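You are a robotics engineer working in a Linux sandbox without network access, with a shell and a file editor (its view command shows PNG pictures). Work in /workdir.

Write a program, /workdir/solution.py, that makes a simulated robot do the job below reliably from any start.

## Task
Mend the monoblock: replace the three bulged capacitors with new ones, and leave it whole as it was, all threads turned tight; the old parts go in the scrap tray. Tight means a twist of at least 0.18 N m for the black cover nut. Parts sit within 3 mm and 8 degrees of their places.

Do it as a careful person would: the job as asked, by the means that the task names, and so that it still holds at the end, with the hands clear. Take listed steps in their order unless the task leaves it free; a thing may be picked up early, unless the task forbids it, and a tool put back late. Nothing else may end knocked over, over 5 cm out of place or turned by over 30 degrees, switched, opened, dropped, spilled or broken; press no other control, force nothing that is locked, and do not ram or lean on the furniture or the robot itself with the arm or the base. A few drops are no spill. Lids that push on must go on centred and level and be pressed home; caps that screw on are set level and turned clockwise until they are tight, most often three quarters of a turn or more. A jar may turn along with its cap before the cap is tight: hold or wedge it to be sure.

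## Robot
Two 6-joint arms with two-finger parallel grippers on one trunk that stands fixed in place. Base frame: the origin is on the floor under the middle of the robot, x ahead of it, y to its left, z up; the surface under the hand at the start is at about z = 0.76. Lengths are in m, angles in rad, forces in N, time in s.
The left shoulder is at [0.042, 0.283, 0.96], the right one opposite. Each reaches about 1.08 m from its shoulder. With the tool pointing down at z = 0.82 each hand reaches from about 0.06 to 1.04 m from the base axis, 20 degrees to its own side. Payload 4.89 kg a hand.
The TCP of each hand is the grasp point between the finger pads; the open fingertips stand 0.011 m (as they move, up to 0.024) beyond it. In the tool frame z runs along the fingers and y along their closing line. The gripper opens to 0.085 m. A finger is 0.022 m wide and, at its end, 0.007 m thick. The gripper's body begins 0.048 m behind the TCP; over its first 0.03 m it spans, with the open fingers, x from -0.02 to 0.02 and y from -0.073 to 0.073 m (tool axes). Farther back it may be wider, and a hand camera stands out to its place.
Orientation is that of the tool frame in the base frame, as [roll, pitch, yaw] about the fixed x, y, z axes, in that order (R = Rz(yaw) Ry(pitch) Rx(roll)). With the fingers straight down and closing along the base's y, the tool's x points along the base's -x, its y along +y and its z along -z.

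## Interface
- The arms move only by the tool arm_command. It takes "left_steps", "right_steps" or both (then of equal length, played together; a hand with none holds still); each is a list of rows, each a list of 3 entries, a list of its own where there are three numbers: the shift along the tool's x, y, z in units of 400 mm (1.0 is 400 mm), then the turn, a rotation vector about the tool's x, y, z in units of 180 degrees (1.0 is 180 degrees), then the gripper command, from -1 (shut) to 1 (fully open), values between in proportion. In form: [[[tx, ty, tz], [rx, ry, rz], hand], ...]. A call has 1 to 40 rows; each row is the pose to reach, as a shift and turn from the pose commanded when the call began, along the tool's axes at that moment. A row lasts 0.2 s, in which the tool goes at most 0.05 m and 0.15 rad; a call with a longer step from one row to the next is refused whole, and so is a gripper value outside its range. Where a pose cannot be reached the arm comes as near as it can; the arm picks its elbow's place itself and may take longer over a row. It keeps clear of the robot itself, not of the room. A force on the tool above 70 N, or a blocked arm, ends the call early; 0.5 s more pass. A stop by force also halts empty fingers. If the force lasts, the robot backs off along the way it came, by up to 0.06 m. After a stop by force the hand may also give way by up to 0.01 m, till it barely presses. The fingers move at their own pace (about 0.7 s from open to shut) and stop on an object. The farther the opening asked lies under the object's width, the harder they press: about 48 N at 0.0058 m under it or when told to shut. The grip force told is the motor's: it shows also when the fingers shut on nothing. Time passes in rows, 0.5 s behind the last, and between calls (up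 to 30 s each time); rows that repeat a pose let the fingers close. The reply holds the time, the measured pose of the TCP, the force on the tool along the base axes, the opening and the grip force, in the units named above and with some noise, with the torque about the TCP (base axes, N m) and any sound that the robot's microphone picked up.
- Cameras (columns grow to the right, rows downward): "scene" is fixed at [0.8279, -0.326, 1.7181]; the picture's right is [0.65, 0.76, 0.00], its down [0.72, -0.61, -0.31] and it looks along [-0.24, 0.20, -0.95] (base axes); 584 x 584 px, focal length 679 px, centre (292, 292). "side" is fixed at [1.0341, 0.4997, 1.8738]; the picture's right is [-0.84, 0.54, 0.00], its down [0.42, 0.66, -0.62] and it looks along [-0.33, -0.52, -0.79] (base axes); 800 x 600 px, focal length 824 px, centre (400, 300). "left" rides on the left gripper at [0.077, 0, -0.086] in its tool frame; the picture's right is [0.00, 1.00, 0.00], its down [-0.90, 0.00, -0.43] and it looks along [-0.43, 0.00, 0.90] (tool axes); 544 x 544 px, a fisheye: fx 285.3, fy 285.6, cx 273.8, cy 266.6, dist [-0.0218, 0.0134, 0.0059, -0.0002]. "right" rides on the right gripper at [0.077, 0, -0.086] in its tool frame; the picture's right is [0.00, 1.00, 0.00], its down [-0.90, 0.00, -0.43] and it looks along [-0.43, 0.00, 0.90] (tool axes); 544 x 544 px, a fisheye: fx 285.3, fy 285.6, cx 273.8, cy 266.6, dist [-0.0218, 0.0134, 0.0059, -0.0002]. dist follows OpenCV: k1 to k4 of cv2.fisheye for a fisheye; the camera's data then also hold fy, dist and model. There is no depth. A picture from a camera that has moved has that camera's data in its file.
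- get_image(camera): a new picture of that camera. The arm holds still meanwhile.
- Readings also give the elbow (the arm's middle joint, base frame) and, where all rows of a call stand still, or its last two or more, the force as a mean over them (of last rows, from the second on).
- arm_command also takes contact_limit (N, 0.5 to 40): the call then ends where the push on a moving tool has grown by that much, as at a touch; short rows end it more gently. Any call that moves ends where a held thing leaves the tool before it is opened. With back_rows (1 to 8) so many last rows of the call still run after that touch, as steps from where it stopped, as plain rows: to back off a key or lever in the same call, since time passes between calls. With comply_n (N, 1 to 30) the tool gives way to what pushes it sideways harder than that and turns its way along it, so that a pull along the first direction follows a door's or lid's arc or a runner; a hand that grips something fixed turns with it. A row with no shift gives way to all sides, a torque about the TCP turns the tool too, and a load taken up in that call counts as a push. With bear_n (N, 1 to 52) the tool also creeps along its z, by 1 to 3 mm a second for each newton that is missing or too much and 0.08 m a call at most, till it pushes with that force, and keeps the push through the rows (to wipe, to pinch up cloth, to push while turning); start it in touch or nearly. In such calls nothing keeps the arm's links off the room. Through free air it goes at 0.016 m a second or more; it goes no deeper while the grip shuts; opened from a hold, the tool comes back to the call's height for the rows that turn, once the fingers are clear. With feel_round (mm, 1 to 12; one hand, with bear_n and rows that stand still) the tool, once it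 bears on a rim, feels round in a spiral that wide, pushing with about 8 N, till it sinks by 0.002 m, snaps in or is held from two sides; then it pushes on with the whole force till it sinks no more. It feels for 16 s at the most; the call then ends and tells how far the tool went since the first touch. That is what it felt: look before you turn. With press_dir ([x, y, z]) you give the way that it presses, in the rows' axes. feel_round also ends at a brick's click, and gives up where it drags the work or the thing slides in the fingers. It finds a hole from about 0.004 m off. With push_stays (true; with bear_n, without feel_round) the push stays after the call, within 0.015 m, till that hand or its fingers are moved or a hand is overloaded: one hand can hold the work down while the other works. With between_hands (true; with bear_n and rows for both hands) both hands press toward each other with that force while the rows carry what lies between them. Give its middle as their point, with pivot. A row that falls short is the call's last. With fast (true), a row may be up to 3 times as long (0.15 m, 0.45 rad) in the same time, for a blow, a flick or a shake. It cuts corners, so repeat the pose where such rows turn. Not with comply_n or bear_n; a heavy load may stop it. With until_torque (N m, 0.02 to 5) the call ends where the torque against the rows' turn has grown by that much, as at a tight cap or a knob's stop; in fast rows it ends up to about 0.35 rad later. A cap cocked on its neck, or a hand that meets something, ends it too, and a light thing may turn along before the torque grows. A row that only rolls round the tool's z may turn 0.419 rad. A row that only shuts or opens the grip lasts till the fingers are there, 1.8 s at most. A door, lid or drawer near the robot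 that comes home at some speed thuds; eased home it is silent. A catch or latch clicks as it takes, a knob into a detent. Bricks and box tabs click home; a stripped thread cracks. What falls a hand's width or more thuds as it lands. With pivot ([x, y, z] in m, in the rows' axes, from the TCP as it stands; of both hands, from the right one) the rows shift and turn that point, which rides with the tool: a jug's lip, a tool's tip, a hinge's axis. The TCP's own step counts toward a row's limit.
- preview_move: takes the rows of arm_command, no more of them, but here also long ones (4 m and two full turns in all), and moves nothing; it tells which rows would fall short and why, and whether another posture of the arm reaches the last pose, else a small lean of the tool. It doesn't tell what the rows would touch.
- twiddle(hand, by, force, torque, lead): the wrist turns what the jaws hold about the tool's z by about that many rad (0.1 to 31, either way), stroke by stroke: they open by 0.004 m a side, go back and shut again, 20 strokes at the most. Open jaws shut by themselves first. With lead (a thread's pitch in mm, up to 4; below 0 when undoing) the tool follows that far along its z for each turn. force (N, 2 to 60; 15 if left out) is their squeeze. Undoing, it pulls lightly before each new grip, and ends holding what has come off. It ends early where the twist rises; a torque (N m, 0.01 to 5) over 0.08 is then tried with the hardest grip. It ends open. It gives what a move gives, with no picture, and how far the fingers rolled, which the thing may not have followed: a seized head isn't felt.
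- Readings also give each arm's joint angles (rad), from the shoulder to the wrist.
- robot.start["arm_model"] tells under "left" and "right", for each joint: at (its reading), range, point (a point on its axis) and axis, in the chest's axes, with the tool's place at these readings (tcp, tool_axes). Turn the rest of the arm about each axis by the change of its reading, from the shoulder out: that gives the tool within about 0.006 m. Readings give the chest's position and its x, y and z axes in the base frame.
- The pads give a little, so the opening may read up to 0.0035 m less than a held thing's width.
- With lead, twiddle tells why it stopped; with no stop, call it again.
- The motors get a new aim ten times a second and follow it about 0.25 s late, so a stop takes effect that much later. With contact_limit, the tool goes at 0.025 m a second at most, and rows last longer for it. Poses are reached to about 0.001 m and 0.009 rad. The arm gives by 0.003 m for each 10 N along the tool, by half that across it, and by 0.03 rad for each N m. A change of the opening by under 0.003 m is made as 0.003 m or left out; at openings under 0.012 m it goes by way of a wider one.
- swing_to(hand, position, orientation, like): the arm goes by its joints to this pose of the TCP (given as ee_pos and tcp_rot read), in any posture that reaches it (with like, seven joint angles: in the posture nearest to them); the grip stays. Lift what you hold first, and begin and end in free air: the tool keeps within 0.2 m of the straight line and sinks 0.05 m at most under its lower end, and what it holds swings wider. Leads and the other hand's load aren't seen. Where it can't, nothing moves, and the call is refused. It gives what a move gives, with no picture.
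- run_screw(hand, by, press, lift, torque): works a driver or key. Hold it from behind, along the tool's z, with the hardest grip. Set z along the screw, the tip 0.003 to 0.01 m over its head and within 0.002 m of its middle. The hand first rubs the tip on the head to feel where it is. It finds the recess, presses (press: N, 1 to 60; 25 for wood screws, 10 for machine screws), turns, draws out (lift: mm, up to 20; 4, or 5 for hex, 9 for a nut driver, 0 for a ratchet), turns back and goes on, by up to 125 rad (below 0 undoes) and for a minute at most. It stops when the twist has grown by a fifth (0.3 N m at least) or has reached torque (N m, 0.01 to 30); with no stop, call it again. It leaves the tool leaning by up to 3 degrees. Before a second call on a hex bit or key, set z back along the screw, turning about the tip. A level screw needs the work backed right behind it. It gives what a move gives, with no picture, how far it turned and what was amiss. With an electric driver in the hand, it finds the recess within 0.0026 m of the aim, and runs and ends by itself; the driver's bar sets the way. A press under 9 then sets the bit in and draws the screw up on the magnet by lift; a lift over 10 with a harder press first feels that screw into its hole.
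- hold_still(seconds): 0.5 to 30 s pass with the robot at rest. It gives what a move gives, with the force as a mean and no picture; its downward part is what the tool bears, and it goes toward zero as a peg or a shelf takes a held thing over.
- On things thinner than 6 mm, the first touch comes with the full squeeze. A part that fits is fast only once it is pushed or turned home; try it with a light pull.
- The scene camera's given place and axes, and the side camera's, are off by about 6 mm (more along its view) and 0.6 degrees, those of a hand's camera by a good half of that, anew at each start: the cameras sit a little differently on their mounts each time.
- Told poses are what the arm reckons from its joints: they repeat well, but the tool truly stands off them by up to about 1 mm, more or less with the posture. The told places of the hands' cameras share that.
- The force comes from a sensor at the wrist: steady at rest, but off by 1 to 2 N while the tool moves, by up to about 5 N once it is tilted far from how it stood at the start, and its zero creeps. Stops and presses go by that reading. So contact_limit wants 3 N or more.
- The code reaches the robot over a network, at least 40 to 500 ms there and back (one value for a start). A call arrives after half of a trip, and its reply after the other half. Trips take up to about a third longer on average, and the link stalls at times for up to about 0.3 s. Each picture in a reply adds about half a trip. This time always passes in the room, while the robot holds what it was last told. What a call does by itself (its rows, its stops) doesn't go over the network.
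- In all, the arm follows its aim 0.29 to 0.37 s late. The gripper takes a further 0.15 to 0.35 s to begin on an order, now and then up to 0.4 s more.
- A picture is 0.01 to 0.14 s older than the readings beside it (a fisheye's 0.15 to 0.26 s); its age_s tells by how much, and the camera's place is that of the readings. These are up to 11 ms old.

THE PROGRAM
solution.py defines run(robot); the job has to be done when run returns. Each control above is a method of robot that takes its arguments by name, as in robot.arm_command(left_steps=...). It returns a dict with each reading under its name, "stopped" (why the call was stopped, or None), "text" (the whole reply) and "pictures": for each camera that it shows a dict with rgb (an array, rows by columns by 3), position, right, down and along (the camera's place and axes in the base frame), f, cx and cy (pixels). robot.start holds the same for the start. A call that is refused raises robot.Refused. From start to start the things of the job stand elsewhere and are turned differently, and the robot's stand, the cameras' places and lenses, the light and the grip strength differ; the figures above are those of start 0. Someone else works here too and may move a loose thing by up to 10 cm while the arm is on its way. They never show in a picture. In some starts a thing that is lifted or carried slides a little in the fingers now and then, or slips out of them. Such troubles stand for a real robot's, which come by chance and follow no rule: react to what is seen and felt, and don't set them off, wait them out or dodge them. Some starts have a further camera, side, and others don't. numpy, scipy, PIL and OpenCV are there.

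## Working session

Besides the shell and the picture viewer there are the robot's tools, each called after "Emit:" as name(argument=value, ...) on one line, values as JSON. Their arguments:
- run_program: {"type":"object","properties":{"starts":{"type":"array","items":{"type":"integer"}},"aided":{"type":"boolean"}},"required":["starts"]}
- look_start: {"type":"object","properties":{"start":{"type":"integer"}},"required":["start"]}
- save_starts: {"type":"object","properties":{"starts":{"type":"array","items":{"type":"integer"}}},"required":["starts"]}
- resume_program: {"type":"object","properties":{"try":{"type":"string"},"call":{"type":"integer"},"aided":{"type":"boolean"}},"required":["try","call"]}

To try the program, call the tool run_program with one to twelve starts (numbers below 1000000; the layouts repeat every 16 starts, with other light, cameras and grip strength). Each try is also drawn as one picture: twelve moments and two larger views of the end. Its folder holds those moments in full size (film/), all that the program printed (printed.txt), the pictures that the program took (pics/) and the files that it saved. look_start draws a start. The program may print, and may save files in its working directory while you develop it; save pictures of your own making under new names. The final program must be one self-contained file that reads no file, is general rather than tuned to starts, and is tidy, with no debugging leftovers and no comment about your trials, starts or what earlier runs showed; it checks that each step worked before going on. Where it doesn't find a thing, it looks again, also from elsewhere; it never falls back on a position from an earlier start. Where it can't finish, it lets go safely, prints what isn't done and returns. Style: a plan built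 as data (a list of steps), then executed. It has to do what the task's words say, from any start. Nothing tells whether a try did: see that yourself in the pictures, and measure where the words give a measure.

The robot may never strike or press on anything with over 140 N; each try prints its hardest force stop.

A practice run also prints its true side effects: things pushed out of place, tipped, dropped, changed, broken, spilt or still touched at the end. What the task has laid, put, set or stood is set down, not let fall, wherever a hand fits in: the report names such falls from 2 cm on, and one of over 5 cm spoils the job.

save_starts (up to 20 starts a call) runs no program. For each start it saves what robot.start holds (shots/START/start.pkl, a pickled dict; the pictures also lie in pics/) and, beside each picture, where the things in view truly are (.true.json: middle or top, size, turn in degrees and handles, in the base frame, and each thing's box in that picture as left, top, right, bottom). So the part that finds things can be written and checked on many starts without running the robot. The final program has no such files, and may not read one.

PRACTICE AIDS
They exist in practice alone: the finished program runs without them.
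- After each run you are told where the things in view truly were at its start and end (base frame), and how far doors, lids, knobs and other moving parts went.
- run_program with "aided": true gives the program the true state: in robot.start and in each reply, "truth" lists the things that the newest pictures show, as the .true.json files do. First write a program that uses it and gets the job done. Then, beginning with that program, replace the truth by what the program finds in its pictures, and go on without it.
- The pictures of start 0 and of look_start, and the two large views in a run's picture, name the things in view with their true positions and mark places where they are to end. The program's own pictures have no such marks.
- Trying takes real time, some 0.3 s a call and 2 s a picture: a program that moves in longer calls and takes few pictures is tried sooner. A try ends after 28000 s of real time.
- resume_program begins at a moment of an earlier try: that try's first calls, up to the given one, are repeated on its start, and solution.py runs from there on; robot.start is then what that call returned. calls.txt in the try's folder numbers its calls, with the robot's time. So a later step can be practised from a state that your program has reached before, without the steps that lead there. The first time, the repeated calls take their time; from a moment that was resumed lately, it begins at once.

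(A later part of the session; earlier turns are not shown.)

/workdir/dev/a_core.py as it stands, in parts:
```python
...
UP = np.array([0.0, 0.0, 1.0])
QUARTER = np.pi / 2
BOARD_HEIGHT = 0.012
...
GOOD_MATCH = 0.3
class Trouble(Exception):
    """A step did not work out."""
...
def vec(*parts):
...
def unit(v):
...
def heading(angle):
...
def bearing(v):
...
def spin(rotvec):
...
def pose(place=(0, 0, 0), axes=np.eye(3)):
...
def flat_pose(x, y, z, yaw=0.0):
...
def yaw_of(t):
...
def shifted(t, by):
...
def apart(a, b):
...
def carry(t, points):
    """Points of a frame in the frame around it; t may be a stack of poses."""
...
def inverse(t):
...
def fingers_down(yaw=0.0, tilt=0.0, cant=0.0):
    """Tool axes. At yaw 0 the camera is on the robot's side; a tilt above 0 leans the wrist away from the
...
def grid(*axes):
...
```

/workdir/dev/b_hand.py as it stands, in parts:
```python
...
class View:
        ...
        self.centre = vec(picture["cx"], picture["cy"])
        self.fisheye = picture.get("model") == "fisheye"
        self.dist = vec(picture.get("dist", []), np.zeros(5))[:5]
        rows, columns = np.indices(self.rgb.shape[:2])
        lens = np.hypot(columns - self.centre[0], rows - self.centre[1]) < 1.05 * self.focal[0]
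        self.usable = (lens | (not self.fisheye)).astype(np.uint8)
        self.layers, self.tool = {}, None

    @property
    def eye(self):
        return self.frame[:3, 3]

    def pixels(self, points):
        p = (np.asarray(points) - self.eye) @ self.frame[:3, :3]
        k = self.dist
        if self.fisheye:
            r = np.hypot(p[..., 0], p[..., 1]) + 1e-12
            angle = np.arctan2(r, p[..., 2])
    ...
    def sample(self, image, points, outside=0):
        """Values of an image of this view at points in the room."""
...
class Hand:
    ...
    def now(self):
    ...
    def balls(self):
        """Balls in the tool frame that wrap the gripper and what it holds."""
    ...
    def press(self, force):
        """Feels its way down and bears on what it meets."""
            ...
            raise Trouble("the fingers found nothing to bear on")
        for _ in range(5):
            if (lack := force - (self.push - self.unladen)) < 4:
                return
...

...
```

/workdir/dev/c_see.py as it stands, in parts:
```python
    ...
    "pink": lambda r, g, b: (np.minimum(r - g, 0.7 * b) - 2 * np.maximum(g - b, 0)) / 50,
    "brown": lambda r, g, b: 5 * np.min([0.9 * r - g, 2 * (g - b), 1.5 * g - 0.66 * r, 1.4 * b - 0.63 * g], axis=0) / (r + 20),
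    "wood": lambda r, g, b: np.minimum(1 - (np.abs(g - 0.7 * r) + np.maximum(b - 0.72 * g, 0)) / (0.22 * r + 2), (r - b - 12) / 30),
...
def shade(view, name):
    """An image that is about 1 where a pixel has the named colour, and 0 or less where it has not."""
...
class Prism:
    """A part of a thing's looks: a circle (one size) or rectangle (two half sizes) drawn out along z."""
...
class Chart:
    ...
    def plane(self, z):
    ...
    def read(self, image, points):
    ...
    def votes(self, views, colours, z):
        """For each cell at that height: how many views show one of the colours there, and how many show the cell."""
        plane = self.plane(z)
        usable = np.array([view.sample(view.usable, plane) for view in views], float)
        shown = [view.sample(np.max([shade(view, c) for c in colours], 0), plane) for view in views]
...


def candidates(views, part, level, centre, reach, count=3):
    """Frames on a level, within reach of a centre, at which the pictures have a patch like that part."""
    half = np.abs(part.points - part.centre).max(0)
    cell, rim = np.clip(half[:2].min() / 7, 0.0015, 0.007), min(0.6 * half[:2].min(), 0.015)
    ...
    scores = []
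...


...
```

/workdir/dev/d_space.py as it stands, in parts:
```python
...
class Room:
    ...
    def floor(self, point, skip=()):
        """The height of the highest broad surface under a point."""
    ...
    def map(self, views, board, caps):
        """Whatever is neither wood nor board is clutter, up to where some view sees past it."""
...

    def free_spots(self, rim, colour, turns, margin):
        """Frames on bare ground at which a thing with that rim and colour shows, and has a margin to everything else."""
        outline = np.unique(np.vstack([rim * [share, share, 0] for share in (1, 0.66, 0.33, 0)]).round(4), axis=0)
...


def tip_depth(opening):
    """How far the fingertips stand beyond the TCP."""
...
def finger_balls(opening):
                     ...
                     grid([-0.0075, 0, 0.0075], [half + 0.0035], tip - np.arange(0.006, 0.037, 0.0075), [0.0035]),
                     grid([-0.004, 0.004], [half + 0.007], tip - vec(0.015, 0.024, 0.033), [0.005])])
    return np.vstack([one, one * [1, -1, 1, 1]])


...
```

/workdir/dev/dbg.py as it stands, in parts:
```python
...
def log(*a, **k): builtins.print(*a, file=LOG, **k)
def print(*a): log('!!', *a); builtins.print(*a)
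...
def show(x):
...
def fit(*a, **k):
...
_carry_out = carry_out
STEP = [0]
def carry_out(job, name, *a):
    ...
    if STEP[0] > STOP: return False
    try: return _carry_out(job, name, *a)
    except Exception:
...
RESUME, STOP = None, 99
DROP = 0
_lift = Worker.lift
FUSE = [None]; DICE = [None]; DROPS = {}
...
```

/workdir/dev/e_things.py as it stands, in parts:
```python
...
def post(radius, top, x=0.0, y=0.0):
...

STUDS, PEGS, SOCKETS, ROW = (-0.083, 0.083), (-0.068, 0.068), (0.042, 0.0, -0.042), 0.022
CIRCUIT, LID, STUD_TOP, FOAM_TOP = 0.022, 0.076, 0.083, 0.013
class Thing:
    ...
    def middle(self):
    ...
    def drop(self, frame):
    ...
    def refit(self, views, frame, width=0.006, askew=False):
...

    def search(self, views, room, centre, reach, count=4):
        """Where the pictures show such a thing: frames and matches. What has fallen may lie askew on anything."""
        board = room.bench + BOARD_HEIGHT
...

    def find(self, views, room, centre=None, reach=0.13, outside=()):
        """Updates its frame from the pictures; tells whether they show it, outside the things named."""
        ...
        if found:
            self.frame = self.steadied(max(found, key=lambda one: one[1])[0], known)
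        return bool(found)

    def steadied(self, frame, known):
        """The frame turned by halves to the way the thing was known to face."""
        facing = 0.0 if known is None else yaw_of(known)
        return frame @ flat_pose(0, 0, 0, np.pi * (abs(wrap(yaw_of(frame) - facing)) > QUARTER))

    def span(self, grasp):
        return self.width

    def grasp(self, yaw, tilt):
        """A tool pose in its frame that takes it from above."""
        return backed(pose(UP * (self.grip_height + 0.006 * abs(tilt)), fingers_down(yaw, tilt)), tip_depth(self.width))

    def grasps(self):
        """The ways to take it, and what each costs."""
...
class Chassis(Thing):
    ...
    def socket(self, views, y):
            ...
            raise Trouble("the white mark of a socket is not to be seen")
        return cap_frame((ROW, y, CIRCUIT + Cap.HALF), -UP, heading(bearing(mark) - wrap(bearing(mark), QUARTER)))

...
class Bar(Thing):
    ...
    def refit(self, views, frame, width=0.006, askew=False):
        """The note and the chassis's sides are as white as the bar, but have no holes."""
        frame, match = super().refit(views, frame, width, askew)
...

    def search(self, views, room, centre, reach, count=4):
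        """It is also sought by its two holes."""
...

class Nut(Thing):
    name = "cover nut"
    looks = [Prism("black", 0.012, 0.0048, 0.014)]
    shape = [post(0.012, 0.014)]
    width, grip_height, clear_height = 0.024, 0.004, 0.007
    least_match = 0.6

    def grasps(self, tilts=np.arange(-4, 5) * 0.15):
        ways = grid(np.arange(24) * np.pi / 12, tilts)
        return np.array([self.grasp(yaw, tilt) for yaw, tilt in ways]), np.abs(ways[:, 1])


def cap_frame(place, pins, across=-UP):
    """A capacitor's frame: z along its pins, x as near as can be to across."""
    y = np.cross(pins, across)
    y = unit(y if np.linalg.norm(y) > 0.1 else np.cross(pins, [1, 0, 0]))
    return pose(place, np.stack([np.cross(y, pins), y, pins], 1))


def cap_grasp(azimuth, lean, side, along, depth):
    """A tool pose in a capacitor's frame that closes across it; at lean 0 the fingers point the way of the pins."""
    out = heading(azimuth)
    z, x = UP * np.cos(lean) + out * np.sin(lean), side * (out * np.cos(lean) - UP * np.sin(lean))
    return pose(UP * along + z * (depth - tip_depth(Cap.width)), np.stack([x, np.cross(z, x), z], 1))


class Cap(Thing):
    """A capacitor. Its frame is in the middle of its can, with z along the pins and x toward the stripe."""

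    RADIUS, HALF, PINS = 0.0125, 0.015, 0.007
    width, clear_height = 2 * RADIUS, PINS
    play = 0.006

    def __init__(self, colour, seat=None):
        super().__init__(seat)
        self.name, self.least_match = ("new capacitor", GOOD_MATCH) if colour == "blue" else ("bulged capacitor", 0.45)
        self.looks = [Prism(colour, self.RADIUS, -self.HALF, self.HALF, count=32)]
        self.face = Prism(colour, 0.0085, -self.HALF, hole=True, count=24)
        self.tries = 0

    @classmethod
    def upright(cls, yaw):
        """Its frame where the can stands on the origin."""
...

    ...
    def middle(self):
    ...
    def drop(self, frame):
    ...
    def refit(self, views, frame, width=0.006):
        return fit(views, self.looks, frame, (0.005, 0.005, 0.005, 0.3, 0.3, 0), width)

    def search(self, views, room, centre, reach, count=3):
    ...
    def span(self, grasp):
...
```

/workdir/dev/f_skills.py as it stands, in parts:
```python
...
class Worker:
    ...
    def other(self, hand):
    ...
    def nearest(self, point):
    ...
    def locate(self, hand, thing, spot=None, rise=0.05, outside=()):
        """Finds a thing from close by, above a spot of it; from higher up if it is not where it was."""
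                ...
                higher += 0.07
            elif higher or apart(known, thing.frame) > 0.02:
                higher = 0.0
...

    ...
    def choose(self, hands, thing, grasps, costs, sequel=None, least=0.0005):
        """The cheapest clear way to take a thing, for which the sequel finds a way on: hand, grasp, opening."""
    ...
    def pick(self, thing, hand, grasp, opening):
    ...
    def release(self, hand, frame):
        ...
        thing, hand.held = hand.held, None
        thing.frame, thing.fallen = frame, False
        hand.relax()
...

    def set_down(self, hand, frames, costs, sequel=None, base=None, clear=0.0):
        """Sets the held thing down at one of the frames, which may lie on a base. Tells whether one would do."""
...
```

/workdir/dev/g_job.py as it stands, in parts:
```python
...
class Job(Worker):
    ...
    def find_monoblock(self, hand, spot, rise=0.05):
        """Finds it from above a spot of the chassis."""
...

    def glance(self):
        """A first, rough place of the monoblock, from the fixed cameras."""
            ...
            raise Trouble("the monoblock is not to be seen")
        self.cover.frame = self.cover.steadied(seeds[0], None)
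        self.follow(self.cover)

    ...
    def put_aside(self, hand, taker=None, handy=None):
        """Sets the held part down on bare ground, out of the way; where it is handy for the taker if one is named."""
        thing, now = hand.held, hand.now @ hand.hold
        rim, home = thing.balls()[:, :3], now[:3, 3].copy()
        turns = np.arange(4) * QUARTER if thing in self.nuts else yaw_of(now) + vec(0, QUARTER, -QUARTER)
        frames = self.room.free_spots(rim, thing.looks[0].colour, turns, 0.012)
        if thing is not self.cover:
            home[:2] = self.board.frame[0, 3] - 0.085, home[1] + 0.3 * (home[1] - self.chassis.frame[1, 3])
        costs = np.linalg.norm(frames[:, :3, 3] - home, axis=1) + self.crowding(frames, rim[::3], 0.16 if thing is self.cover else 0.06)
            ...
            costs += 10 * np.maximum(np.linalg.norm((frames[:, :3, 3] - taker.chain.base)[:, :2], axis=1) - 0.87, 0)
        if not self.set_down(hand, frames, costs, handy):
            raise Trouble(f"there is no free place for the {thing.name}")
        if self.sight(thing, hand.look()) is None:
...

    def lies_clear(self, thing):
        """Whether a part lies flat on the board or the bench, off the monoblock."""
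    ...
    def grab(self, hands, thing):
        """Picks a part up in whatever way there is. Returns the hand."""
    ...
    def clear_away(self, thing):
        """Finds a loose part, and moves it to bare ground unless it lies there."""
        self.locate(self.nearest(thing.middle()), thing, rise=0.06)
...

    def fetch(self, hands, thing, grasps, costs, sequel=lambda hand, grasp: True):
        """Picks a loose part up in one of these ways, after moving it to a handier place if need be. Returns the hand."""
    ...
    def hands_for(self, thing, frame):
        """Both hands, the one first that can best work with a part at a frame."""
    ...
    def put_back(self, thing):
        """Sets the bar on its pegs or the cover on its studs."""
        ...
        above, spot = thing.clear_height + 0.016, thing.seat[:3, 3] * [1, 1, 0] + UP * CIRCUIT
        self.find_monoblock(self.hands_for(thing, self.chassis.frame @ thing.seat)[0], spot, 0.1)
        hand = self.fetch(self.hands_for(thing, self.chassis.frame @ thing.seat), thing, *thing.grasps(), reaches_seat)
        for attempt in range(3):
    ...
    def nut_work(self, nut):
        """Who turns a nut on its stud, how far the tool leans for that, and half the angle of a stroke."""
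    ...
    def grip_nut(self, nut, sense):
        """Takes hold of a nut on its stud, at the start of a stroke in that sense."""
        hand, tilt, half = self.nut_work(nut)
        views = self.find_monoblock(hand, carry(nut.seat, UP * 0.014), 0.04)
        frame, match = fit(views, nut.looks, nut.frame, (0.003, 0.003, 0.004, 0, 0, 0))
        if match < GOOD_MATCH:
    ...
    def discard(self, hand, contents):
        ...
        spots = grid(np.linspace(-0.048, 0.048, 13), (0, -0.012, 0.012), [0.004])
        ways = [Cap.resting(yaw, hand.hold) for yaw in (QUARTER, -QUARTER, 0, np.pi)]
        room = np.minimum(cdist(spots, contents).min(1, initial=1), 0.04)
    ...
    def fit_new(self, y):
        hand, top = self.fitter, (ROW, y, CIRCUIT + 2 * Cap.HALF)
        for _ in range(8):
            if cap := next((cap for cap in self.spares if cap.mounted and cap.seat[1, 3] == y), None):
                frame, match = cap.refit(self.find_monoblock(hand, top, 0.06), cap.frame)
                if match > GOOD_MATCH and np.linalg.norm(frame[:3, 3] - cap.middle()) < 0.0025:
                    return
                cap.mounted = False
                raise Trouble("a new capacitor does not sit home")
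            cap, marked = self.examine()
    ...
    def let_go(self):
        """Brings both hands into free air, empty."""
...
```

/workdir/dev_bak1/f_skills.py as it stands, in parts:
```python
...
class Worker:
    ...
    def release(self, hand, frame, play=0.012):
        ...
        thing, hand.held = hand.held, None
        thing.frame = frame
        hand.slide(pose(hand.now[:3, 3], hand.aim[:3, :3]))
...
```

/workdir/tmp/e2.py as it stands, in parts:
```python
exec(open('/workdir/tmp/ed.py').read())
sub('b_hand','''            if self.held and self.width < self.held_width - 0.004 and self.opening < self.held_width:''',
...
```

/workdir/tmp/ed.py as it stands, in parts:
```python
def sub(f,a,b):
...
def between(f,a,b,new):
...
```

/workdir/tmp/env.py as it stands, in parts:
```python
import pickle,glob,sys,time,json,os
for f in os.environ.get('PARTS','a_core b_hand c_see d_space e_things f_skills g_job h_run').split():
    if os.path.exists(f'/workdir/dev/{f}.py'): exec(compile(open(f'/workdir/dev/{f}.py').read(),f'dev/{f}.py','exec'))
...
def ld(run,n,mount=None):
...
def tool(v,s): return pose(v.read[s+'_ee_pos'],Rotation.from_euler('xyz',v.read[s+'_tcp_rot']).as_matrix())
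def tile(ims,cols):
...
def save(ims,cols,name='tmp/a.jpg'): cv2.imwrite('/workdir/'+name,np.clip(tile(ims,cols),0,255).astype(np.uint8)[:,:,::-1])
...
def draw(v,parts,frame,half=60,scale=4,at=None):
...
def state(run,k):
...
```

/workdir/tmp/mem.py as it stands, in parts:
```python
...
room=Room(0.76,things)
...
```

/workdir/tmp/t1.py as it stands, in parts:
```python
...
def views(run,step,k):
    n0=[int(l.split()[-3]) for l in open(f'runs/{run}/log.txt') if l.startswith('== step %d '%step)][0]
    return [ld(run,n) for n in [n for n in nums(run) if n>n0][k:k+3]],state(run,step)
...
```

```bash
cd /workdir && cp -r dev dev_bak2 && cat tmp/ed.py && cat > tmp/e1.py <<'E'
exec(open('/workdir/tmp/ed.py').read())
sub('c_see','''    "brown": lambda r, g, b: 5 * np.min([0.9 * r - g, 2 * (g - b), 1.5 * g - 0.66 * r, 1.4 * b - 0.63 * g], axis=0) / (r + 20),''',
'''    "brown": lambda r, g, b: 5 / (r + 20) * np.min(
        [0.9 * r - g, 2 * (g - b), 1.5 * g - 0.66 * r, 1.4 * b - 0.63 * g, 1.4 * r - 2.5 * g + 1.1 * b], axis=0),''')
between('c_see','''        plane = self.plane(z)
        usable = np.array(''','''

def candidates''','''        plane, shown, seen = self.plane(z), 0.0, 0.0
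        for view in views:
            usable = view.sample(view.usable, plane)
            colour = view.sample(np.max([shade(view, name) for name in colours], 0), plane)
            shown, seen = shown + np.clip(2.5 * colour - 0.5, 0, 1) * usable, seen + usable.astype(float)
        return shown, seen
''')
sub('d_space','''grid([-0.004, 0.004], [half + 0.007], tip - vec(0.015, 0.024, 0.033), [0.005])])''','''grid([-0.0025, 0.0025], [half + 0.009], tip - vec(0.013, 0.02, 0.027, 0.034), [0.0048])])''')
sub('b_hand','''        for _ in range(5):
            if (lack''','''        for _ in range(8):
            if (lack''')
between('e_things','''        """The note and the chassis's sides are as white''','''    def search(self, views, room, centre, reach, count=4):
        """It is also sought''','''        """The note and the chassis's sides are as white as the bar, but lack its plain ends with a hole in each."""
        frame, match = super().refit(views, frame, width, askew)
        rings = heading(np.arange(12) * np.pi / 6) * vec(0.0012, 0.0025, 0.0047, 0.006)[:, None, None]
        end = np.vstack([*rings + (0, PEGS[1], 0), grid(np.linspace(-0.006, 0.006, 5), np.linspace(0.043, 0.061, 10), [0])])
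        points, shown = carry(frame, end * [[[1, 1, 0]], [[1, -1, 0]]] + UP * 0.005), np.zeros(2)
        for view in views:
            inner, outer, plain = np.split(view.sample(shade(view, "white"), points), [24, 48], 1)
            hole = np.percentile(outer, 12, axis=1) - np.percentile(inner, 12, axis=1)
            shown = np.maximum(shown, hole * (plain.std(1) < 0.13 * plain.mean(1)) * view.sample(view.usable, points).all(1))
        return frame, match * (1.0 if self.mounted else np.clip(shown / 0.2, 0, 1).mean())

''')
sub('e_things','''        return fit(views, self.looks, frame, (0.005, 0.005, 0.005, 0.3, 0.3, 0), width)
''','''        """Its outline has to match, and the side of its can has to have its colour."""
        frame, match = fit(views, self.looks, frame, (0.005, 0.005, 0.005, 0.3, 0.3, 0), width)
        ways = np.tile(heading(np.arange(24) * np.pi / 12), (5, 1))
        side, filled = ways * self.RADIUS + UP * np.repeat(np.linspace(-0.011, 0.011, 5), 24)[:, None], [False]
        for view in views:
            points = carry(frame, side[(unit(carry(inverse(frame), view.eye) - side) * ways).sum(1) > 0.3])
            filled += list(view.sample(shade(view, self.looks[0].colour), points)[view.sample(view.usable, points) > 0] > 0.45)
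        return frame, match * (min(np.mean(filled) / 0.5, 1) if len(filled) > 20 else 1)
''')
sub('e_things','("bulged capacitor", 0.45)','("bulged capacitor", 0.38)')
E
python3 tmp/e1.py; cat > tmp/t.py <<'E'
exec(open('/workdir/tmp/env.py').read())
run='021_start25'; job=state(run,5); room=job.room; b=job.bar
b.drop(flat_pose(0.6748,0.0977,0.8758,-0.65)); ims=[]
for ns,reach in (((220,222,224),0.13),((226,228,230),0.2),((232,234,236),0.13),((250,252,254),0.13)):
    vs=[ld(run,n) for n in ns]; t=time.time()
    r=sorted(b.search(vs,room,vs[1].tool[:3,3],reach),key=lambda x:-x[1])
    print(ns,time.time()-t,[(F[:3,3].round(3),F[:3,2].round(2),round(m,2)) for F,m in r[:3]])
    if ns[0]<250:
        for v in vs: ims.append(draw(v,b.looks,r[0][0],half=130,scale=2,at=vec(0.698,0.008,0.829)))
save(ims,3)
E
python3 tmp/t.py
```

```text
def sub(f,a,b):
    s=open(f'/workdir/dev/{f}.py').read(); assert s.count(a)==1,(f,s.count(a),a); open(f'/workdir/dev/{f}.py','w').write(s.replace(a,b))
def between(f,a,b,new):
    s=open(f'/workdir/dev/{f}.py').read(); assert s.count(a)==1,(f,s.count(a),a); i=s.index(a); j=s.index(b,i+len(a)) if b else len(s); open(f'/workdir/dev/{f}.py','w').write(s[:i]+new+s[j:])
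(220, 222, 224) 7.929633855819702 [(array([0.698, 0.016, 0.817]), array([ 0.32, -0.45,  0.83]), np.float64(0.1)), (array([0.48 , 0.207, 0.788]), array([0.05, 0.08, 1.  ]), np.float64(0.03)), (array([0.481, 0.23 , 0.79 ]), array([ 0.07, -0.  ,  1.  ]), np.float64(0.01))]
(226, 228, 230) 9.502276420593262 [(array([0.699, 0.015, 0.813]), array([ 0.19, -0.23,  0.95]), np.float64(0.33)), (array([0.699, 0.015, 0.813]), array([ 0.14, -0.18,  0.97]), np.float64(0.16)), (array([0.511, 0.367, 0.848]), array([-0.06,  0.03,  1.  ]), np.float64(0.07))]
(232, 234, 236) 7.426764488220215 [(array([0.698, 0.013, 0.826]), array([-0.11, -0.22,  0.97]), np.float64(0.23)), (array([0.689, 0.019, 0.793]), array([0.15, 0.02, 0.99]), np.float64(0.12)), (array([0.7  , 0.014, 0.836]), array([ 0.32, -0.2 ,  0.93]), np.float64(0.12))]
(250, 252, 254) 7.3448944091796875 [(array([0.462, 0.022, 0.826]), array([-0.07, -0.1 ,  0.99]), np.float64(0.01)), (array([0.445, 0.051, 0.826]), array([-0.,  0.,  1.]), np.float64(0.0)), (array([0.4  , 0.049, 0.76 ]), array([0., 0., 1.]), np.float64(0.0))]
```

View /workdir/tmp/a.jpg

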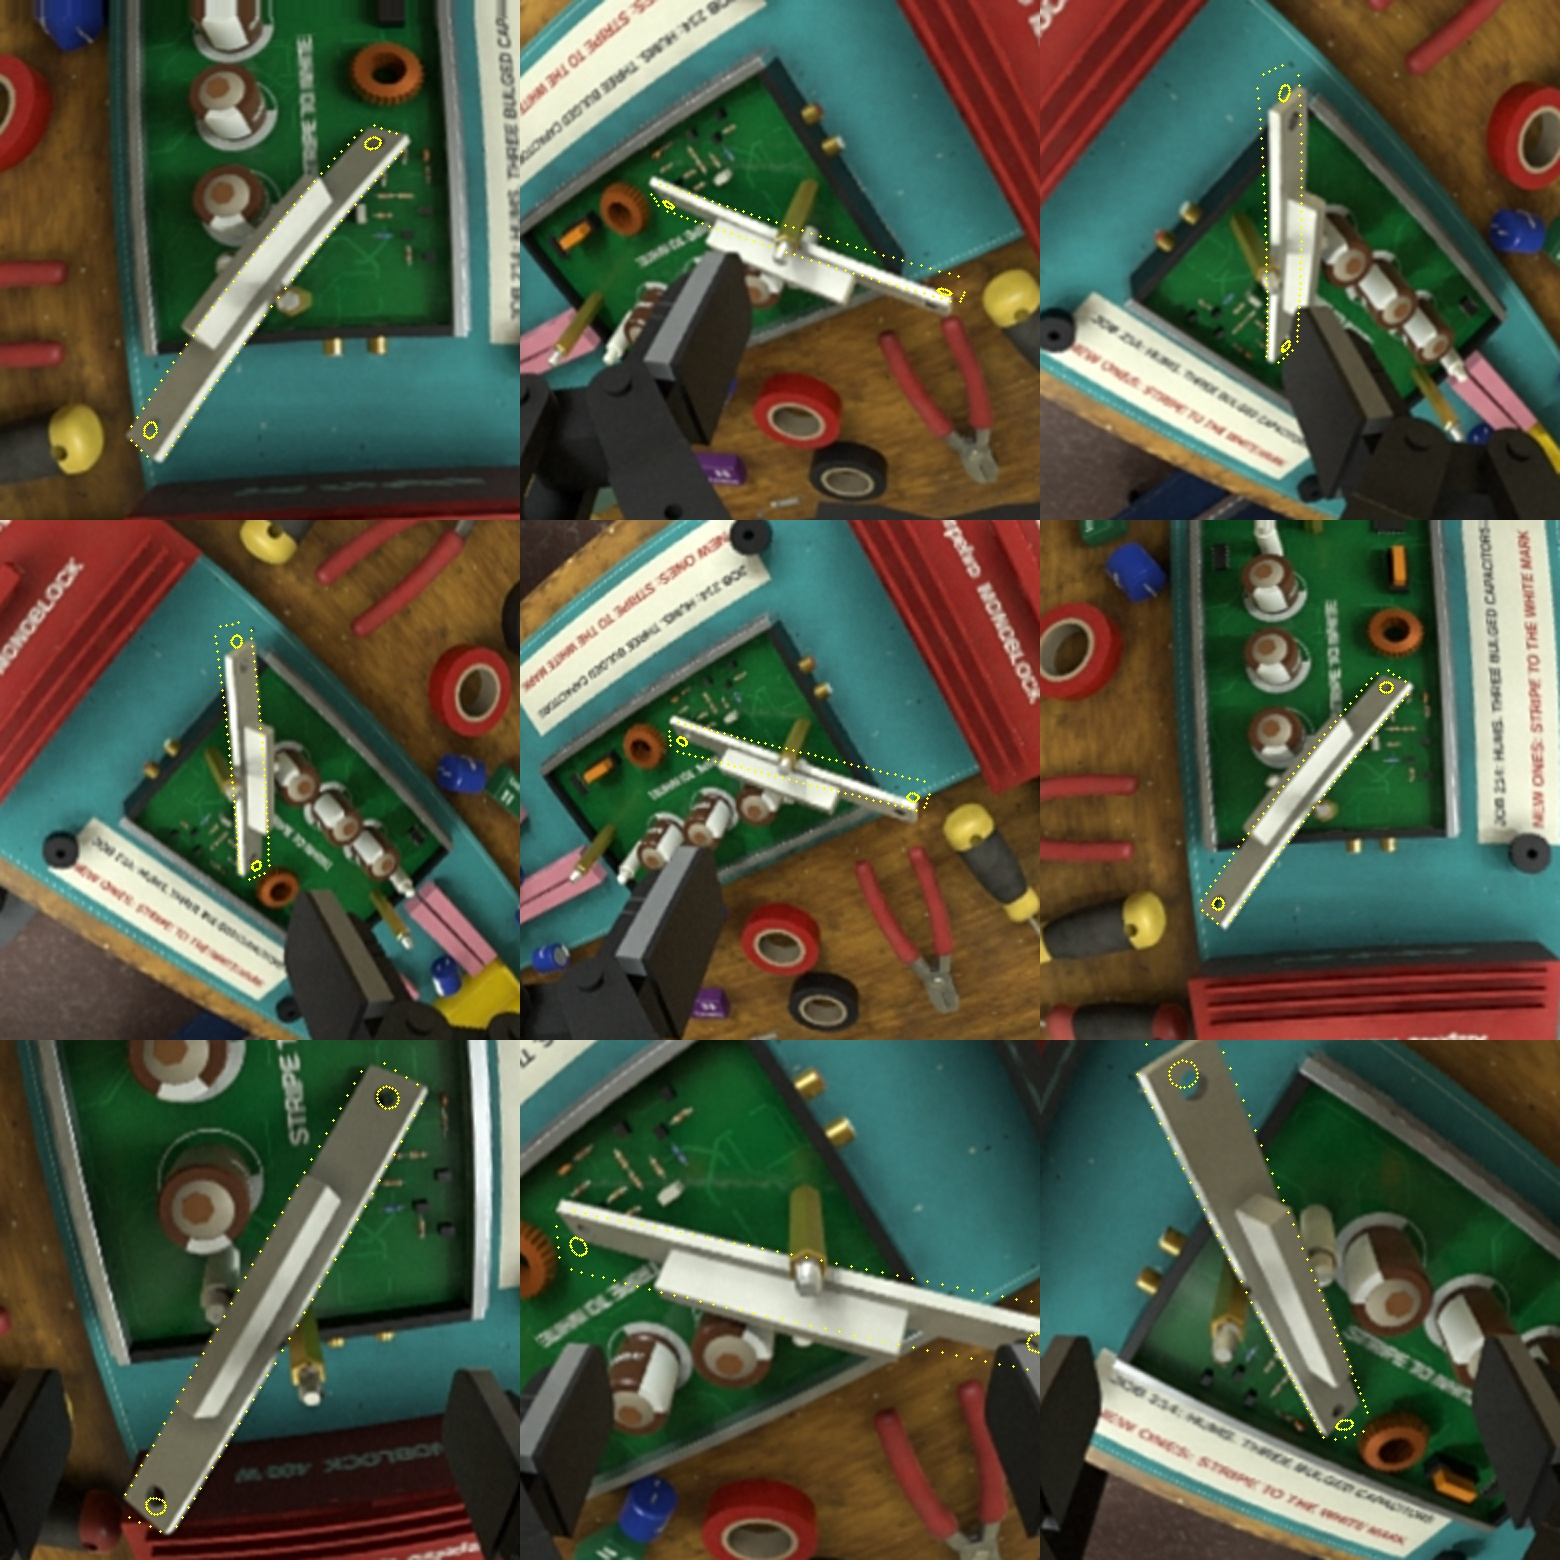

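```bash
cd /workdir && cat > tmp/e2.py <<'E'
exec(open('/workdir/tmp/ed.py').read())
sub('e_things','''            self.frame = self.steadied(max(found, key=lambda one: one[1])[0], known)
        return bool(found)

    def steadied(self, frame, known):
        """The frame turned by halves to the way the thing was known to face."""
        facing = 0.0 if known is None else yaw_of(known)
''','''            self.frame = self.steadied(max(found, key=lambda one: one[1])[0], views, room)
        return bool(found)

    def steadied(self, frame, views, room):
        """The frame turned by halves to the way the thing was known to face."""
        facing = 0.0 if self.frame is None else yaw_of(self.frame)
''')
sub('e_things','''    def steadied(self, frame, known):
        return frame
''','''    def steadied(self, frame, views, room):
        return frame
''')
sub('e_things','''    def span(self, grasp):
        return self.width

''','''    def span(self, grasp):
        return self.width

    def resting(self, yaw, hold):
        """Its frame when a hand that holds it so has set it down on the origin."""
        return flat_pose(0, 0, 0, yaw)

''')
between('e_things','class Nut(Thing):','def cap_frame(','''class Nut(Thing):
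    """A knurled head on a narrow collar. One that has fallen over is turned back a quarter at a time."""

    RADIUS, COLLAR, HEAD = 0.012, 0.0048, 0.0094
    FLIP = pose(UP * 2 * HEAD, spin([np.pi, 0, 0]))
    name = "cover nut"
    looks = [Prism("black", RADIUS, COLLAR, 0.014)]
    shape = [post(RADIUS, 0.014)]
    width, grip_height, clear_height = 2 * RADIUS, 0.004, 0.007
    least_match = 0.6

    def search(self, views, room, centre, reach, count=4):
        found = super().search(views, room, centre, reach, count)
        for level in {room.bench + BOARD_HEIGHT, room.floor(centre, [self])} if self.fallen else ():
            for seed in candidates(views, self.looks[0], level, centre, reach, count):
                for way in [-UP, *heading(np.arange(4) * np.pi / 4)]:
                    frame = axial_frame(seed[:3, 3] + UP * self.HEAD, way) @ pose(-UP * self.HEAD)
                    found.append(self.refit(views, self.refit(views, frame, 0.012, True)[0], 0.004, True))
        return found

    def steadied(self, frame, views, room):
        """The collar's side shows in the head's height where it lies, and in its outline where it stands on edge."""
        def collar_shows(frame):
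            rim = carry(frame, heading(np.arange(12) * np.pi / 6) * 0.0062 + UP * 0.0008)
            return sum((np.clip(view.sample(shade(view, "black"), rim), 0, 0.6) - 0.6) @ view.sample(view.usable, rim) for view in views)

        if not self.fallen:
            return frame
        if abs(frame[2, 2]) < 0.8:
            return max((frame, frame @ self.FLIP), key=collar_shows)
        head = carry(frame, UP * self.HEAD)
        upright = not 0 < head[2] - room.floor(head, [self]) < self.HEAD - self.COLLAR / 2
        return frame if upright == (frame[2, 2] > 0) else frame @ self.FLIP

    def resting(self, yaw, hold):
        if hold[2, 2] < 0:
            return super().resting(yaw, hold)
        return on_its_side(self.RADIUS, yaw, hold) @ pose(-UP * self.HEAD)

    def top_grasps(self, tilts):
        ways = grid(np.arange(24) * np.pi / 12, tilts)
        return np.array([self.grasp(yaw, tilt) for yaw, tilt in ways]), np.abs(ways[:, 1])

    def grasps(self):
        grasps, costs = self.top_grasps(np.arange(-4, 5) * 0.15)
        from_below = [self.FLIP @ pose(UP * 0.011, fingers_down(yaw, side * np.pi / 4)) @ pose((0.004 * side, 0, -tip_depth(self.width)))
                      for yaw, side in grid(np.arange(24) * np.pi / 12, (1, -1))]
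        return np.concatenate([grasps, from_below]), vec(costs, np.full(len(from_below), 3))


''')
between('e_things','def cap_frame(','def cap_grasp(','')
sub('e_things','''STUDS, PEGS, SOCKETS, ROW =''','''def axial_frame(place, axis, across=-UP):
    """The frame of a round thing: z along its axis, x as near as can be to across."""
    y = np.cross(axis, across)
    y = unit(y if np.linalg.norm(y) > 0.1 else np.cross(axis, [1, 0, 0]))
    return pose(place, np.stack([np.cross(y, axis), y, axis], 1))


def on_its_side(radius, yaw, hold):
    """The frame of a round thing that lies on the origin, with the hand that holds it above."""
    return axial_frame(UP * radius, heading(yaw)) @ flat_pose(0, 0, 0, -bearing(hold[2, :3]))


STUDS, PEGS, SOCKETS, ROW =''')
between('e_things','''    @classmethod
    def resting(cls, yaw, hold):''','''    @property
    def standing''','''    def resting(self, yaw, hold):
        """On its side, or on its pins if it is held by the top."""
        return shifted(self.upright(yaw + QUARTER), UP * self.PINS) if hold[2, 2] > 0.75 else on_its_side(self.RADIUS, yaw, hold)

''')
for f in ('e_things','g_job','f_skills'):
    s=open(f'/workdir/dev/{f}.py').read().replace('cap_frame(','axial_frame(').replace('Cap.resting(','hand.held.resting('); open(f'/workdir/dev/{f}.py','w').write(s)
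sub('g_job','self.cover.frame = self.cover.steadied(seeds[0], None)','self.cover.frame = seeds[0]')
sub('f_skills','thing.frame, thing.fallen = frame, False','thing.frame, thing.fallen = frame, frame[2, 2] < 0.9')
sub('d_space','''    def free_spots(self, rim, colour, turns, margin):
        """Frames on bare ground at which a thing with that rim and colour shows, and has a margin to everything else."""''','''    def free_spots(self, rim, colour, turns, margin):
        """Frames on bare ground at which a thing with that rim and colour shows, and has a margin to everything else."""''')
between('g_job','''        thing, now = hand.held, hand.now @ hand.hold
        rim, home''','''        if thing is not self.cover:
            home''','''        thing, home = hand.held, (hand.now @ hand.hold)[:3, 3]
        rim = thing.balls()[:, :3]
        frames = self.room.free_spots(rim, thing.looks[0].colour, yaw_of(self.board.frame) + np.arange(4) * QUARTER, 0.012)
''')
sub('g_job','if not self.set_down(hand, frames, costs, handy):\n            raise Trouble(f"there is no free place for the {thing.name}")','if not self.set_down(hand, frames @ thing.resting(0.0, hand.hold), costs, handy):\n            raise Trouble(f"there is no free place for the {thing.name}")')
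between('g_job','''        """Finds a loose part, and moves it to bare ground unless it lies there."""''','''    def fetch(''','''        """Finds a loose part, and moves it till it lies flat on bare ground."""
        for _ in range(4):
            self.locate(self.nearest(thing.middle()), thing, rise=0.06)
            if self.lies_clear(thing):
                thing.fallen = False
                return
            self.put_aside(self.grab([self.other(self.fitter), self.fitter], thing))
        raise Trouble(f"the {thing.name} does not come to lie flat")

''')
sub('g_job','''        hand, tilt, half = self.nut_work(nut)
        self.find_monoblock(hand, carry(nut.seat, UP * nut.clear_height), 0.045)
        self.fetch([hand], nut, *nut.grasps([tilt]))''','''        if nut.fallen:
            self.clear_away(nut)
        hand, tilt, half = self.nut_work(nut)
        self.find_monoblock(hand, carry(nut.seat, UP * nut.clear_height), 0.045)
        self.fetch([hand], nut, *nut.top_grasps([tilt]))''')
sub('g_job','''        self.find_monoblock(self.hands_for(thing, self.chassis.frame @ thing.seat)[0], spot, 0.1)
''','''        views = self.find_monoblock(self.hands_for(thing, self.chassis.frame @ thing.seat)[0], spot, 0.1)
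        if thing is self.cover and not self.sits_home(self.bar, views):
            self.put_back(self.bar)
            raise Trouble("the hold-down bar had come off its pegs")
''')
sub('g_job','''    def glance(self):''','''    def sits_home(self, thing, views):
        """Whether a part shows in its seat; one that does not is taken to have fallen."""
        if thing.mounted:
            frame, match = thing.refit(views, thing.frame)
            if match < GOOD_MATCH or np.linalg.norm((frame - thing.frame)[:3, 3]) > 0.0025:
                thing.drop(thing.frame)
        return thing.mounted

    def glance(self):''')
sub('g_job','''                frame, match = cap.refit(self.find_monoblock(hand, top, 0.06), cap.frame)
                if match > GOOD_MATCH and np.linalg.norm(frame[:3, 3] - cap.middle()) < 0.0025:
                    return
                cap.mounted = False
''','''                if self.sits_home(cap, self.find_monoblock(hand, top, 0.06)):
                    return
''')
E
python3 tmp/e2.py && cat > tmp/t.py <<'E'
exec(open('/workdir/tmp/env.py').read())
run='021_start27'; job=state(run,2); room=job.room; nut=[n for n in job.nuts if n.frame[1,3]<-0.15][0]
ims=[]
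for ns in ((91,93,95),(97,99,101),(103,105,107),(109,111,113)):
    nut.drop(flat_pose(0.8308,-0.2049,0.8758))
    vs=[ld(run,n) for n in ns]; t=time.time()
    r=sorted(nut.search(vs,room,vs[1].tool[:3,3],0.13),key=lambda x:-x[1])
    print(ns,'%.1f'%(time.time()-t),[(F[:3,3].round(3),F[:3,2].round(2),round(m,2)) for F,m in r[:3]])
    if nut.find(vs,room,vs[1].tool[:3,3]):
        print('   found',nut.frame[:3,3],nut.frame[:3,2])
        for v in vs: ims.append(draw(v,nut.looks+[Prism('',0.0072,0,0.0048,count=16)],nut.frame,half=32,scale=4))
save(ims,6)
E
python3 tmp/t.py
```

```text
(91, 93, 95) 2.3 [(array([ 0.887, -0.282,  0.783]), array([-0.74,  0.66,  0.11]), 0.69), (array([ 0.874, -0.273,  0.789]), array([ 0.73, -0.41, -0.55]), 0.61), (array([ 0.881, -0.278,  0.792]), array([ 0.03,  0.06, -1.  ]), 0.59)]
   found [ 0.8871 -0.282   0.7825] [-0.7421  0.6608  0.1122]
(97, 99, 101) 2.3 [(array([ 0.874, -0.272,  0.789]), array([ 0.77, -0.43, -0.48]), 0.67), (array([ 0.887, -0.282,  0.781]), array([-0.67,  0.71,  0.22]), 0.66), (array([ 0.884, -0.284,  0.779]), array([-0.27,  0.87,  0.42]), 0.65)]
   found [ 0.8737 -0.2721  0.7891] [ 0.7656 -0.4265 -0.4817]
(103, 105, 107) 2.3 [(array([ 0.888, -0.282,  0.785]), array([-0.78,  0.63,  0.02]), 0.63), (array([ 0.888, -0.282,  0.785]), array([-0.78,  0.63,  0.02]), 0.63), (array([ 0.983, -0.169,  0.848]), array([-0.,  0.,  1.]), 0.49)]
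   found [ 0.873  -0.2699  0.7852] [ 0.7755 -0.6311 -0.018 ]
(109, 111, 113) 2.3 [(array([ 0.888, -0.282,  0.785]), array([-0.76,  0.65,  0.02]), 0.6), (array([ 0.888, -0.282,  0.785]), array([-0.76,  0.65,  0.02]), 0.6), (array([ 0.881, -0.278,  0.795]), array([ 0.14,  0.07, -0.99]), 0.54)]
   found [ 0.8733 -0.2697  0.7855] [ 0.7633 -0.6459 -0.0161]
```

View /workdir/tmp/a.jpg

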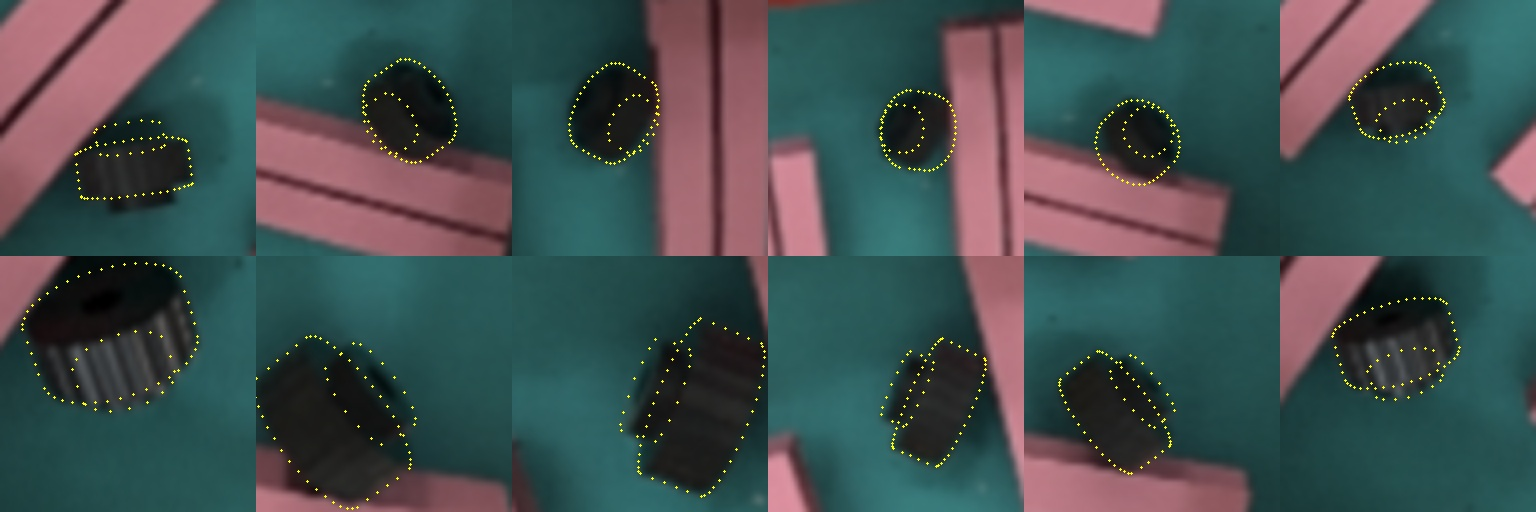

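```bash
cd /workdir && cat > tmp/e3.py <<'E'
exec(open('/workdir/tmp/ed.py').read())
sub('e_things','''                    found.append(self.refit(views, self.refit(views, frame, 0.012, True)[0], 0.004, True))
''','''                    frame, match = self.refit(views, self.refit(views, frame, 0.012, True)[0], 0.004, True)
                    found.append((frame, match * (1.2 if abs(frame[2, 2]) < 0.2 else 0.85)))
''')
sub('e_things','''    def search(self, views, room, centre, reach, count=4):
        found = super().search(views, room, centre, reach, count)
        for level in {room''','''    def search(self, views, room, centre, reach, count=4):
        """A fallen one is also sought on its head, and on its edge, where the collar hides some of its outline."""
        found = super().search(views, room, centre, reach, count)
        for level in {room''')
sub('e_things','''* 0.0062 + UP * 0.0008)
            return sum((np.clip(view.sample(shade(view, "black"), rim), 0, 0.6) - 0.6) @''','''* 0.006 + UP * 0.0015)
            return sum((np.clip(view.sample(shade(view, "black"), rim), 0.3, 0.9) - 0.9) @''')
sub('f_skills','''            elif higher or apart(known, thing.frame) > 0.02:''','''            elif higher or np.linalg.norm((thing.frame - known)[:3, 3]) > 0.025:''')
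E
python3 tmp/e3.py; python3 tmp/t.py | grep found
cat > tmp/t2.py <<'E'
exec(open('/workdir/tmp/env.py').read())
import re
# all nut locates after a drop: old result vs new find
for run in sorted(glob.glob('runs/021_start*'))+['runs/020_start9','runs/017_start9']:
    run=run[5:]; L=open(f'runs/{run}/log.txt').read().split('\n'); fell=False
    for i,l in enumerate(L):
        if 'nut slipped' in l: fell=True
        if fell and 'locate' in l and 'cover nut<' in l:
            fell=False
            ns=[int(x.split(']')[0][4:]) for x in L[i-6:i] if 'pic' in x][-3:]
            x,y,z,yaw=map(float,re.search(r'<(\S+) (\S+) (\S+) y(\S+)',l).groups())
            vs=[ld(run,n) for n in ns]; room=state(run,2).room
            for t,(name,F) in zip(room.things,vs[0].frames): t.frame=F
            nut=min([t for t in room.things if t.name=='cover nut'],key=lambda t:np.linalg.norm(t.frame[:2,3]-[x,y])); nut.drop(flat_pose(x+0.01,y,z+0.05))
            r=sorted(nut.search(vs,room,vec(x,y,z),0.13),key=lambda x:-x[1])
            ok=nut.find(vs,room)
            print(run,(x,y,z),ok,nut.frame[:3,3].round(4),nut.frame[:3,2].round(2),[(round(m,2),round(F[2,2],1)) for F,m in r[:3]],'edge',max([round(m,2) for F,m in r if abs(F[2,2])<0.5]+[0]))
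E
python3 tmp/t2.py
```

```text
   found [ 0.8732 -0.2696  0.7846] [ 0.7421 -0.6608 -0.1122]
   found [ 0.8817 -0.2772  0.7723] [-0. -0.  1.]
   found [ 0.873  -0.2699  0.7852] [ 0.7755 -0.6311 -0.018 ]
   found [ 0.8733 -0.2697  0.7855] [ 0.7633 -0.6459 -0.0161]
021_start17 (0.6183, 0.1095, 0.7721) True [0.6183 0.1095 0.7721] [ 0. -0.  1.] [(0.76, np.float64(1.0)), (0.76, np.float64(1.0)), (0.65, np.float64(-1.0))] edge 0.45
021_start18 (0.7825, -0.087, 0.8547) True [ 0.7824 -0.0869  0.8547] [0.05 0.03 1.  ] [(0.63, np.float64(-1.0)), (np.float64(0.63), np.float64(1.0)), (np.float64(0.61), np.float64(1.0))] edge 0.37
021_start18 (0.84, 0.0724, 0.8536) True [0.8379 0.0734 0.8531] [-0.01 -0.03  1.  ] [(0.72, np.float64(1.0)), (0.64, np.float64(-1.0)), (np.float64(0.64), np.float64(1.0))] edge 0.61
021_start19 (0.6884, 0.1108, 0.7713) True [0.6884 0.1108 0.7713] [-0. -0.  1.] [(0.83, np.float64(1.0)), (0.82, np.float64(1.0)), (0.72, np.float64(1.0))] edge 0.59
021_start20 (0.7239, -0.0233, 0.7717) True [ 0.7239 -0.0233  0.7717] [ 0. -0.  1.] [(0.9, np.float64(1.0)), (np.float64(0.76), np.float64(1.0)), (np.float64(0.76), np.float64(1.0))] edge 0.44
021_start22 (0.6161, 0.1198, 0.7711) True [0.6161 0.1198 0.7711] [-0.  0.  1.] [(0.83, np.float64(1.0)), (0.82, np.float64(1.0)), (np.float64(0.73), np.float64(1.0))] edge 0.29
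021_start24 (0.6673, 0.071, 0.7727) True [0.6673 0.071  0.7727] [0. 0. 1.] [(0.85, np.float64(1.0)), (0.84, np.float64(1.0)), (0.73, np.float64(-1.0))] edge 0.37
021_start25 (0.5673, -0.19, 0.7716) True [ 0.5673 -0.19    0.7716] [-0.  0.  1.] [(0.63, np.float64(1.0)), (0.63, np.float64(1.0)), (np.float64(0.58), np.float64(0.9))] edge 0.34
021_start25 (0.6877, 0.0232, 0.8528) True [0.6881 0.0229 0.8528] [-0.05  0.03  1.  ] [(0.75, np.float64(-1.0)), (np.float64(0.74), np.float64(1.0)), (np.float64(0.74), np.float64(1.0))] edge 0.49
021_start28 (0.669, -0.2799, 0.7714) True [ 0.669  -0.2799  0.7712] [0. 0. 1.] [(0.89, np.float64(1.0)), (0.89, np.float64(1.0)), (np.float64(0.76), np.float64(1.0))] edge 0.3
021_start7 (0.7843, -0.091, 0.8545) True [ 0.7843 -0.091   0.8545] [-0.  0.  1.] [(np.float64(0.66), np.float64(1.0)), (np.float64(0.66), np.float64(1.0)), (np.float64(0.66), np.float64(1.0))] edge 0.47
020_start9 (0.5811, 0.0665, 0.7713) True [0.5811 0.0665 0.7713] [-0.  0.  1.] [(0.88, np.float64(1.0)), (0.87, np.float64(1.0)), (np.float64(0.75), np.float64(1.0))] edge 0.36
017_start9 (1.1001, 0.0472, 0.7585) False [1.1101 0.0472 0.8085] [0. 0. 1.] [(0.48, np.float64(0.0)), (0.46, np.float64(-0.0)), (0.46, np.float64(0.2))] edge 0.48
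```

```bash
cd /workdir && cat > tmp/e4.py <<'E'
exec(open('/workdir/tmp/ed.py').read())
sub('f_skills','thing.frame, thing.fallen = frame, frame[2, 2] < 0.9','thing.frame = frame')
sub('dbg','''    try: return _carry_out(job, name, *a)''','''    try:
        if FLIPS and STEP[0] == 5: flip_test(job)
        return _carry_out(job, name, *a)''')
sub('dbg','''DROP = 0
''','''DROP = 0; FLIPS = False
def flip_test(job):
    global DROP
    keep, DROP = DROP, 0
    for k, nut in enumerate(job.nuts):
        try:
            for quarter in range(k + 1):
                job.locate(job.nearest(nut.middle()), nut)
                g, c = nut.grasps()
                sel = (np.abs(c - 0.6) < 1e-6) if quarter == 0 else c == 3
                way = job.choose([job.nearest(nut.middle())], nut, g[sel], c[sel]); job.pick(nut, *way); hand = way[0]
                frames = job.room.free_spots(nut.balls()[:, :3], 'black', np.arange(4) * QUARTER, 0.025)
                rest = on_its_side(0.012, 0, hand.hold) @ pose(-UP * Nut.HEAD) if quarter == 0 else pose(-UP * 0.0048) @ Nut.FLIP
                ok = job.set_down(hand, frames @ rest, np.linalg.norm(frames[:, :3, 3] - hand.now[:3, 3], axis=1))
                log('!! FLIPPED', k, quarter, ok, show(nut)); nut.fallen = True
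        except Trouble as e: log('!! flip test', e); job.let_go()
        nut.drop(shifted(nut.frame, UP * 0.05))
        log('!! RIGHTED', _carry_out(job, 'right', job.clear_away, nut), show(nut))
    DROP = keep
''')
E
python3 tmp/e4.py; cat tmp/mk_all.sh; bash tmp/mk_all.sh; python3 tmp/mem.py | tail -3
```

```text
cd /workdir; (python3 tmp/mock.py 0 1 2 4 7 8 9 > tmp/m1.txt 2>&1 & python3 tmp/mock.py 3 10 11 12 13 14 15 > tmp/m2.txt 2>&1; wait); cat tmp/m1.txt tmp/m2.txt | uniq -c | cut -c5-200
  1 === start 0 3
  1 Traceback (most recent call last):
  1   File "/workdir/tmp/mock.py", line 83, in <module>
  1     try: action(*things); break
  1          ~~~~~~^^^^^^^^^
  1   File "dev/g_job.py", line 501, in fit_new
  1     if self.sits_home(cap, self.find_monoblock(hand, top, 0.06)):
  1        ~~~~~~~~~~~~~~^^^^^^^^^^^^^^^^^^^^^^^^^^^^^^^^^^^^^^^^^^^
  1   File "dev/g_job.py", line 49, in sits_home
  1     frame, match = thing.refit(views, thing.frame)
  1                    ~~~~~~~~~~~^^^^^^^^^^^^^^^^^^^^
  1   File "dev/e_things.py", line 329, in refit
  1     points = carry(frame, side[(unit(carry(inverse(frame), view.eye) - side) * ways).sum(1) > 0.3])
  1                                                            ^^^^^^^^
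  1 AttributeError: 'Dummy' object has no attribute 'eye'
  1 === start 3 3
  1 Traceback (most recent call last):
  1   File "/workdir/tmp/mock.py", line 83, in <module>
  1     try: action(*things); break
  1          ~~~~~~^^^^^^^^^
  1   File "dev/g_job.py", line 501, in fit_new
  1     if self.sits_home(cap, self.find_monoblock(hand, top, 0.06)):
  1        ~~~~~~~~~~~~~~^^^^^^^^^^^^^^^^^^^^^^^^^^^^^^^^^^^^^^^^^^^
  1   File "dev/g_job.py", line 49, in sits_home
  1     frame, match = thing.refit(views, thing.frame)
  1                    ~~~~~~~~~~~^^^^^^^^^^^^^^^^^^^^
  1   File "dev/e_things.py", line 329, in refit
  1     points = carry(frame, side[(unit(carry(inverse(frame), view.eye) - side) * ways).sum(1) > 0.3])
  1                                                            ^^^^^^^^
  1 AttributeError: 'Dummy' object has no attribute 'eye'
foam strip True (256.359375, 485.1875) 13.205493450164795
17 (291.80078125, 485.1875) 17.77637815475464
(352.85546875, 485.1875) 19.156118631362915
```

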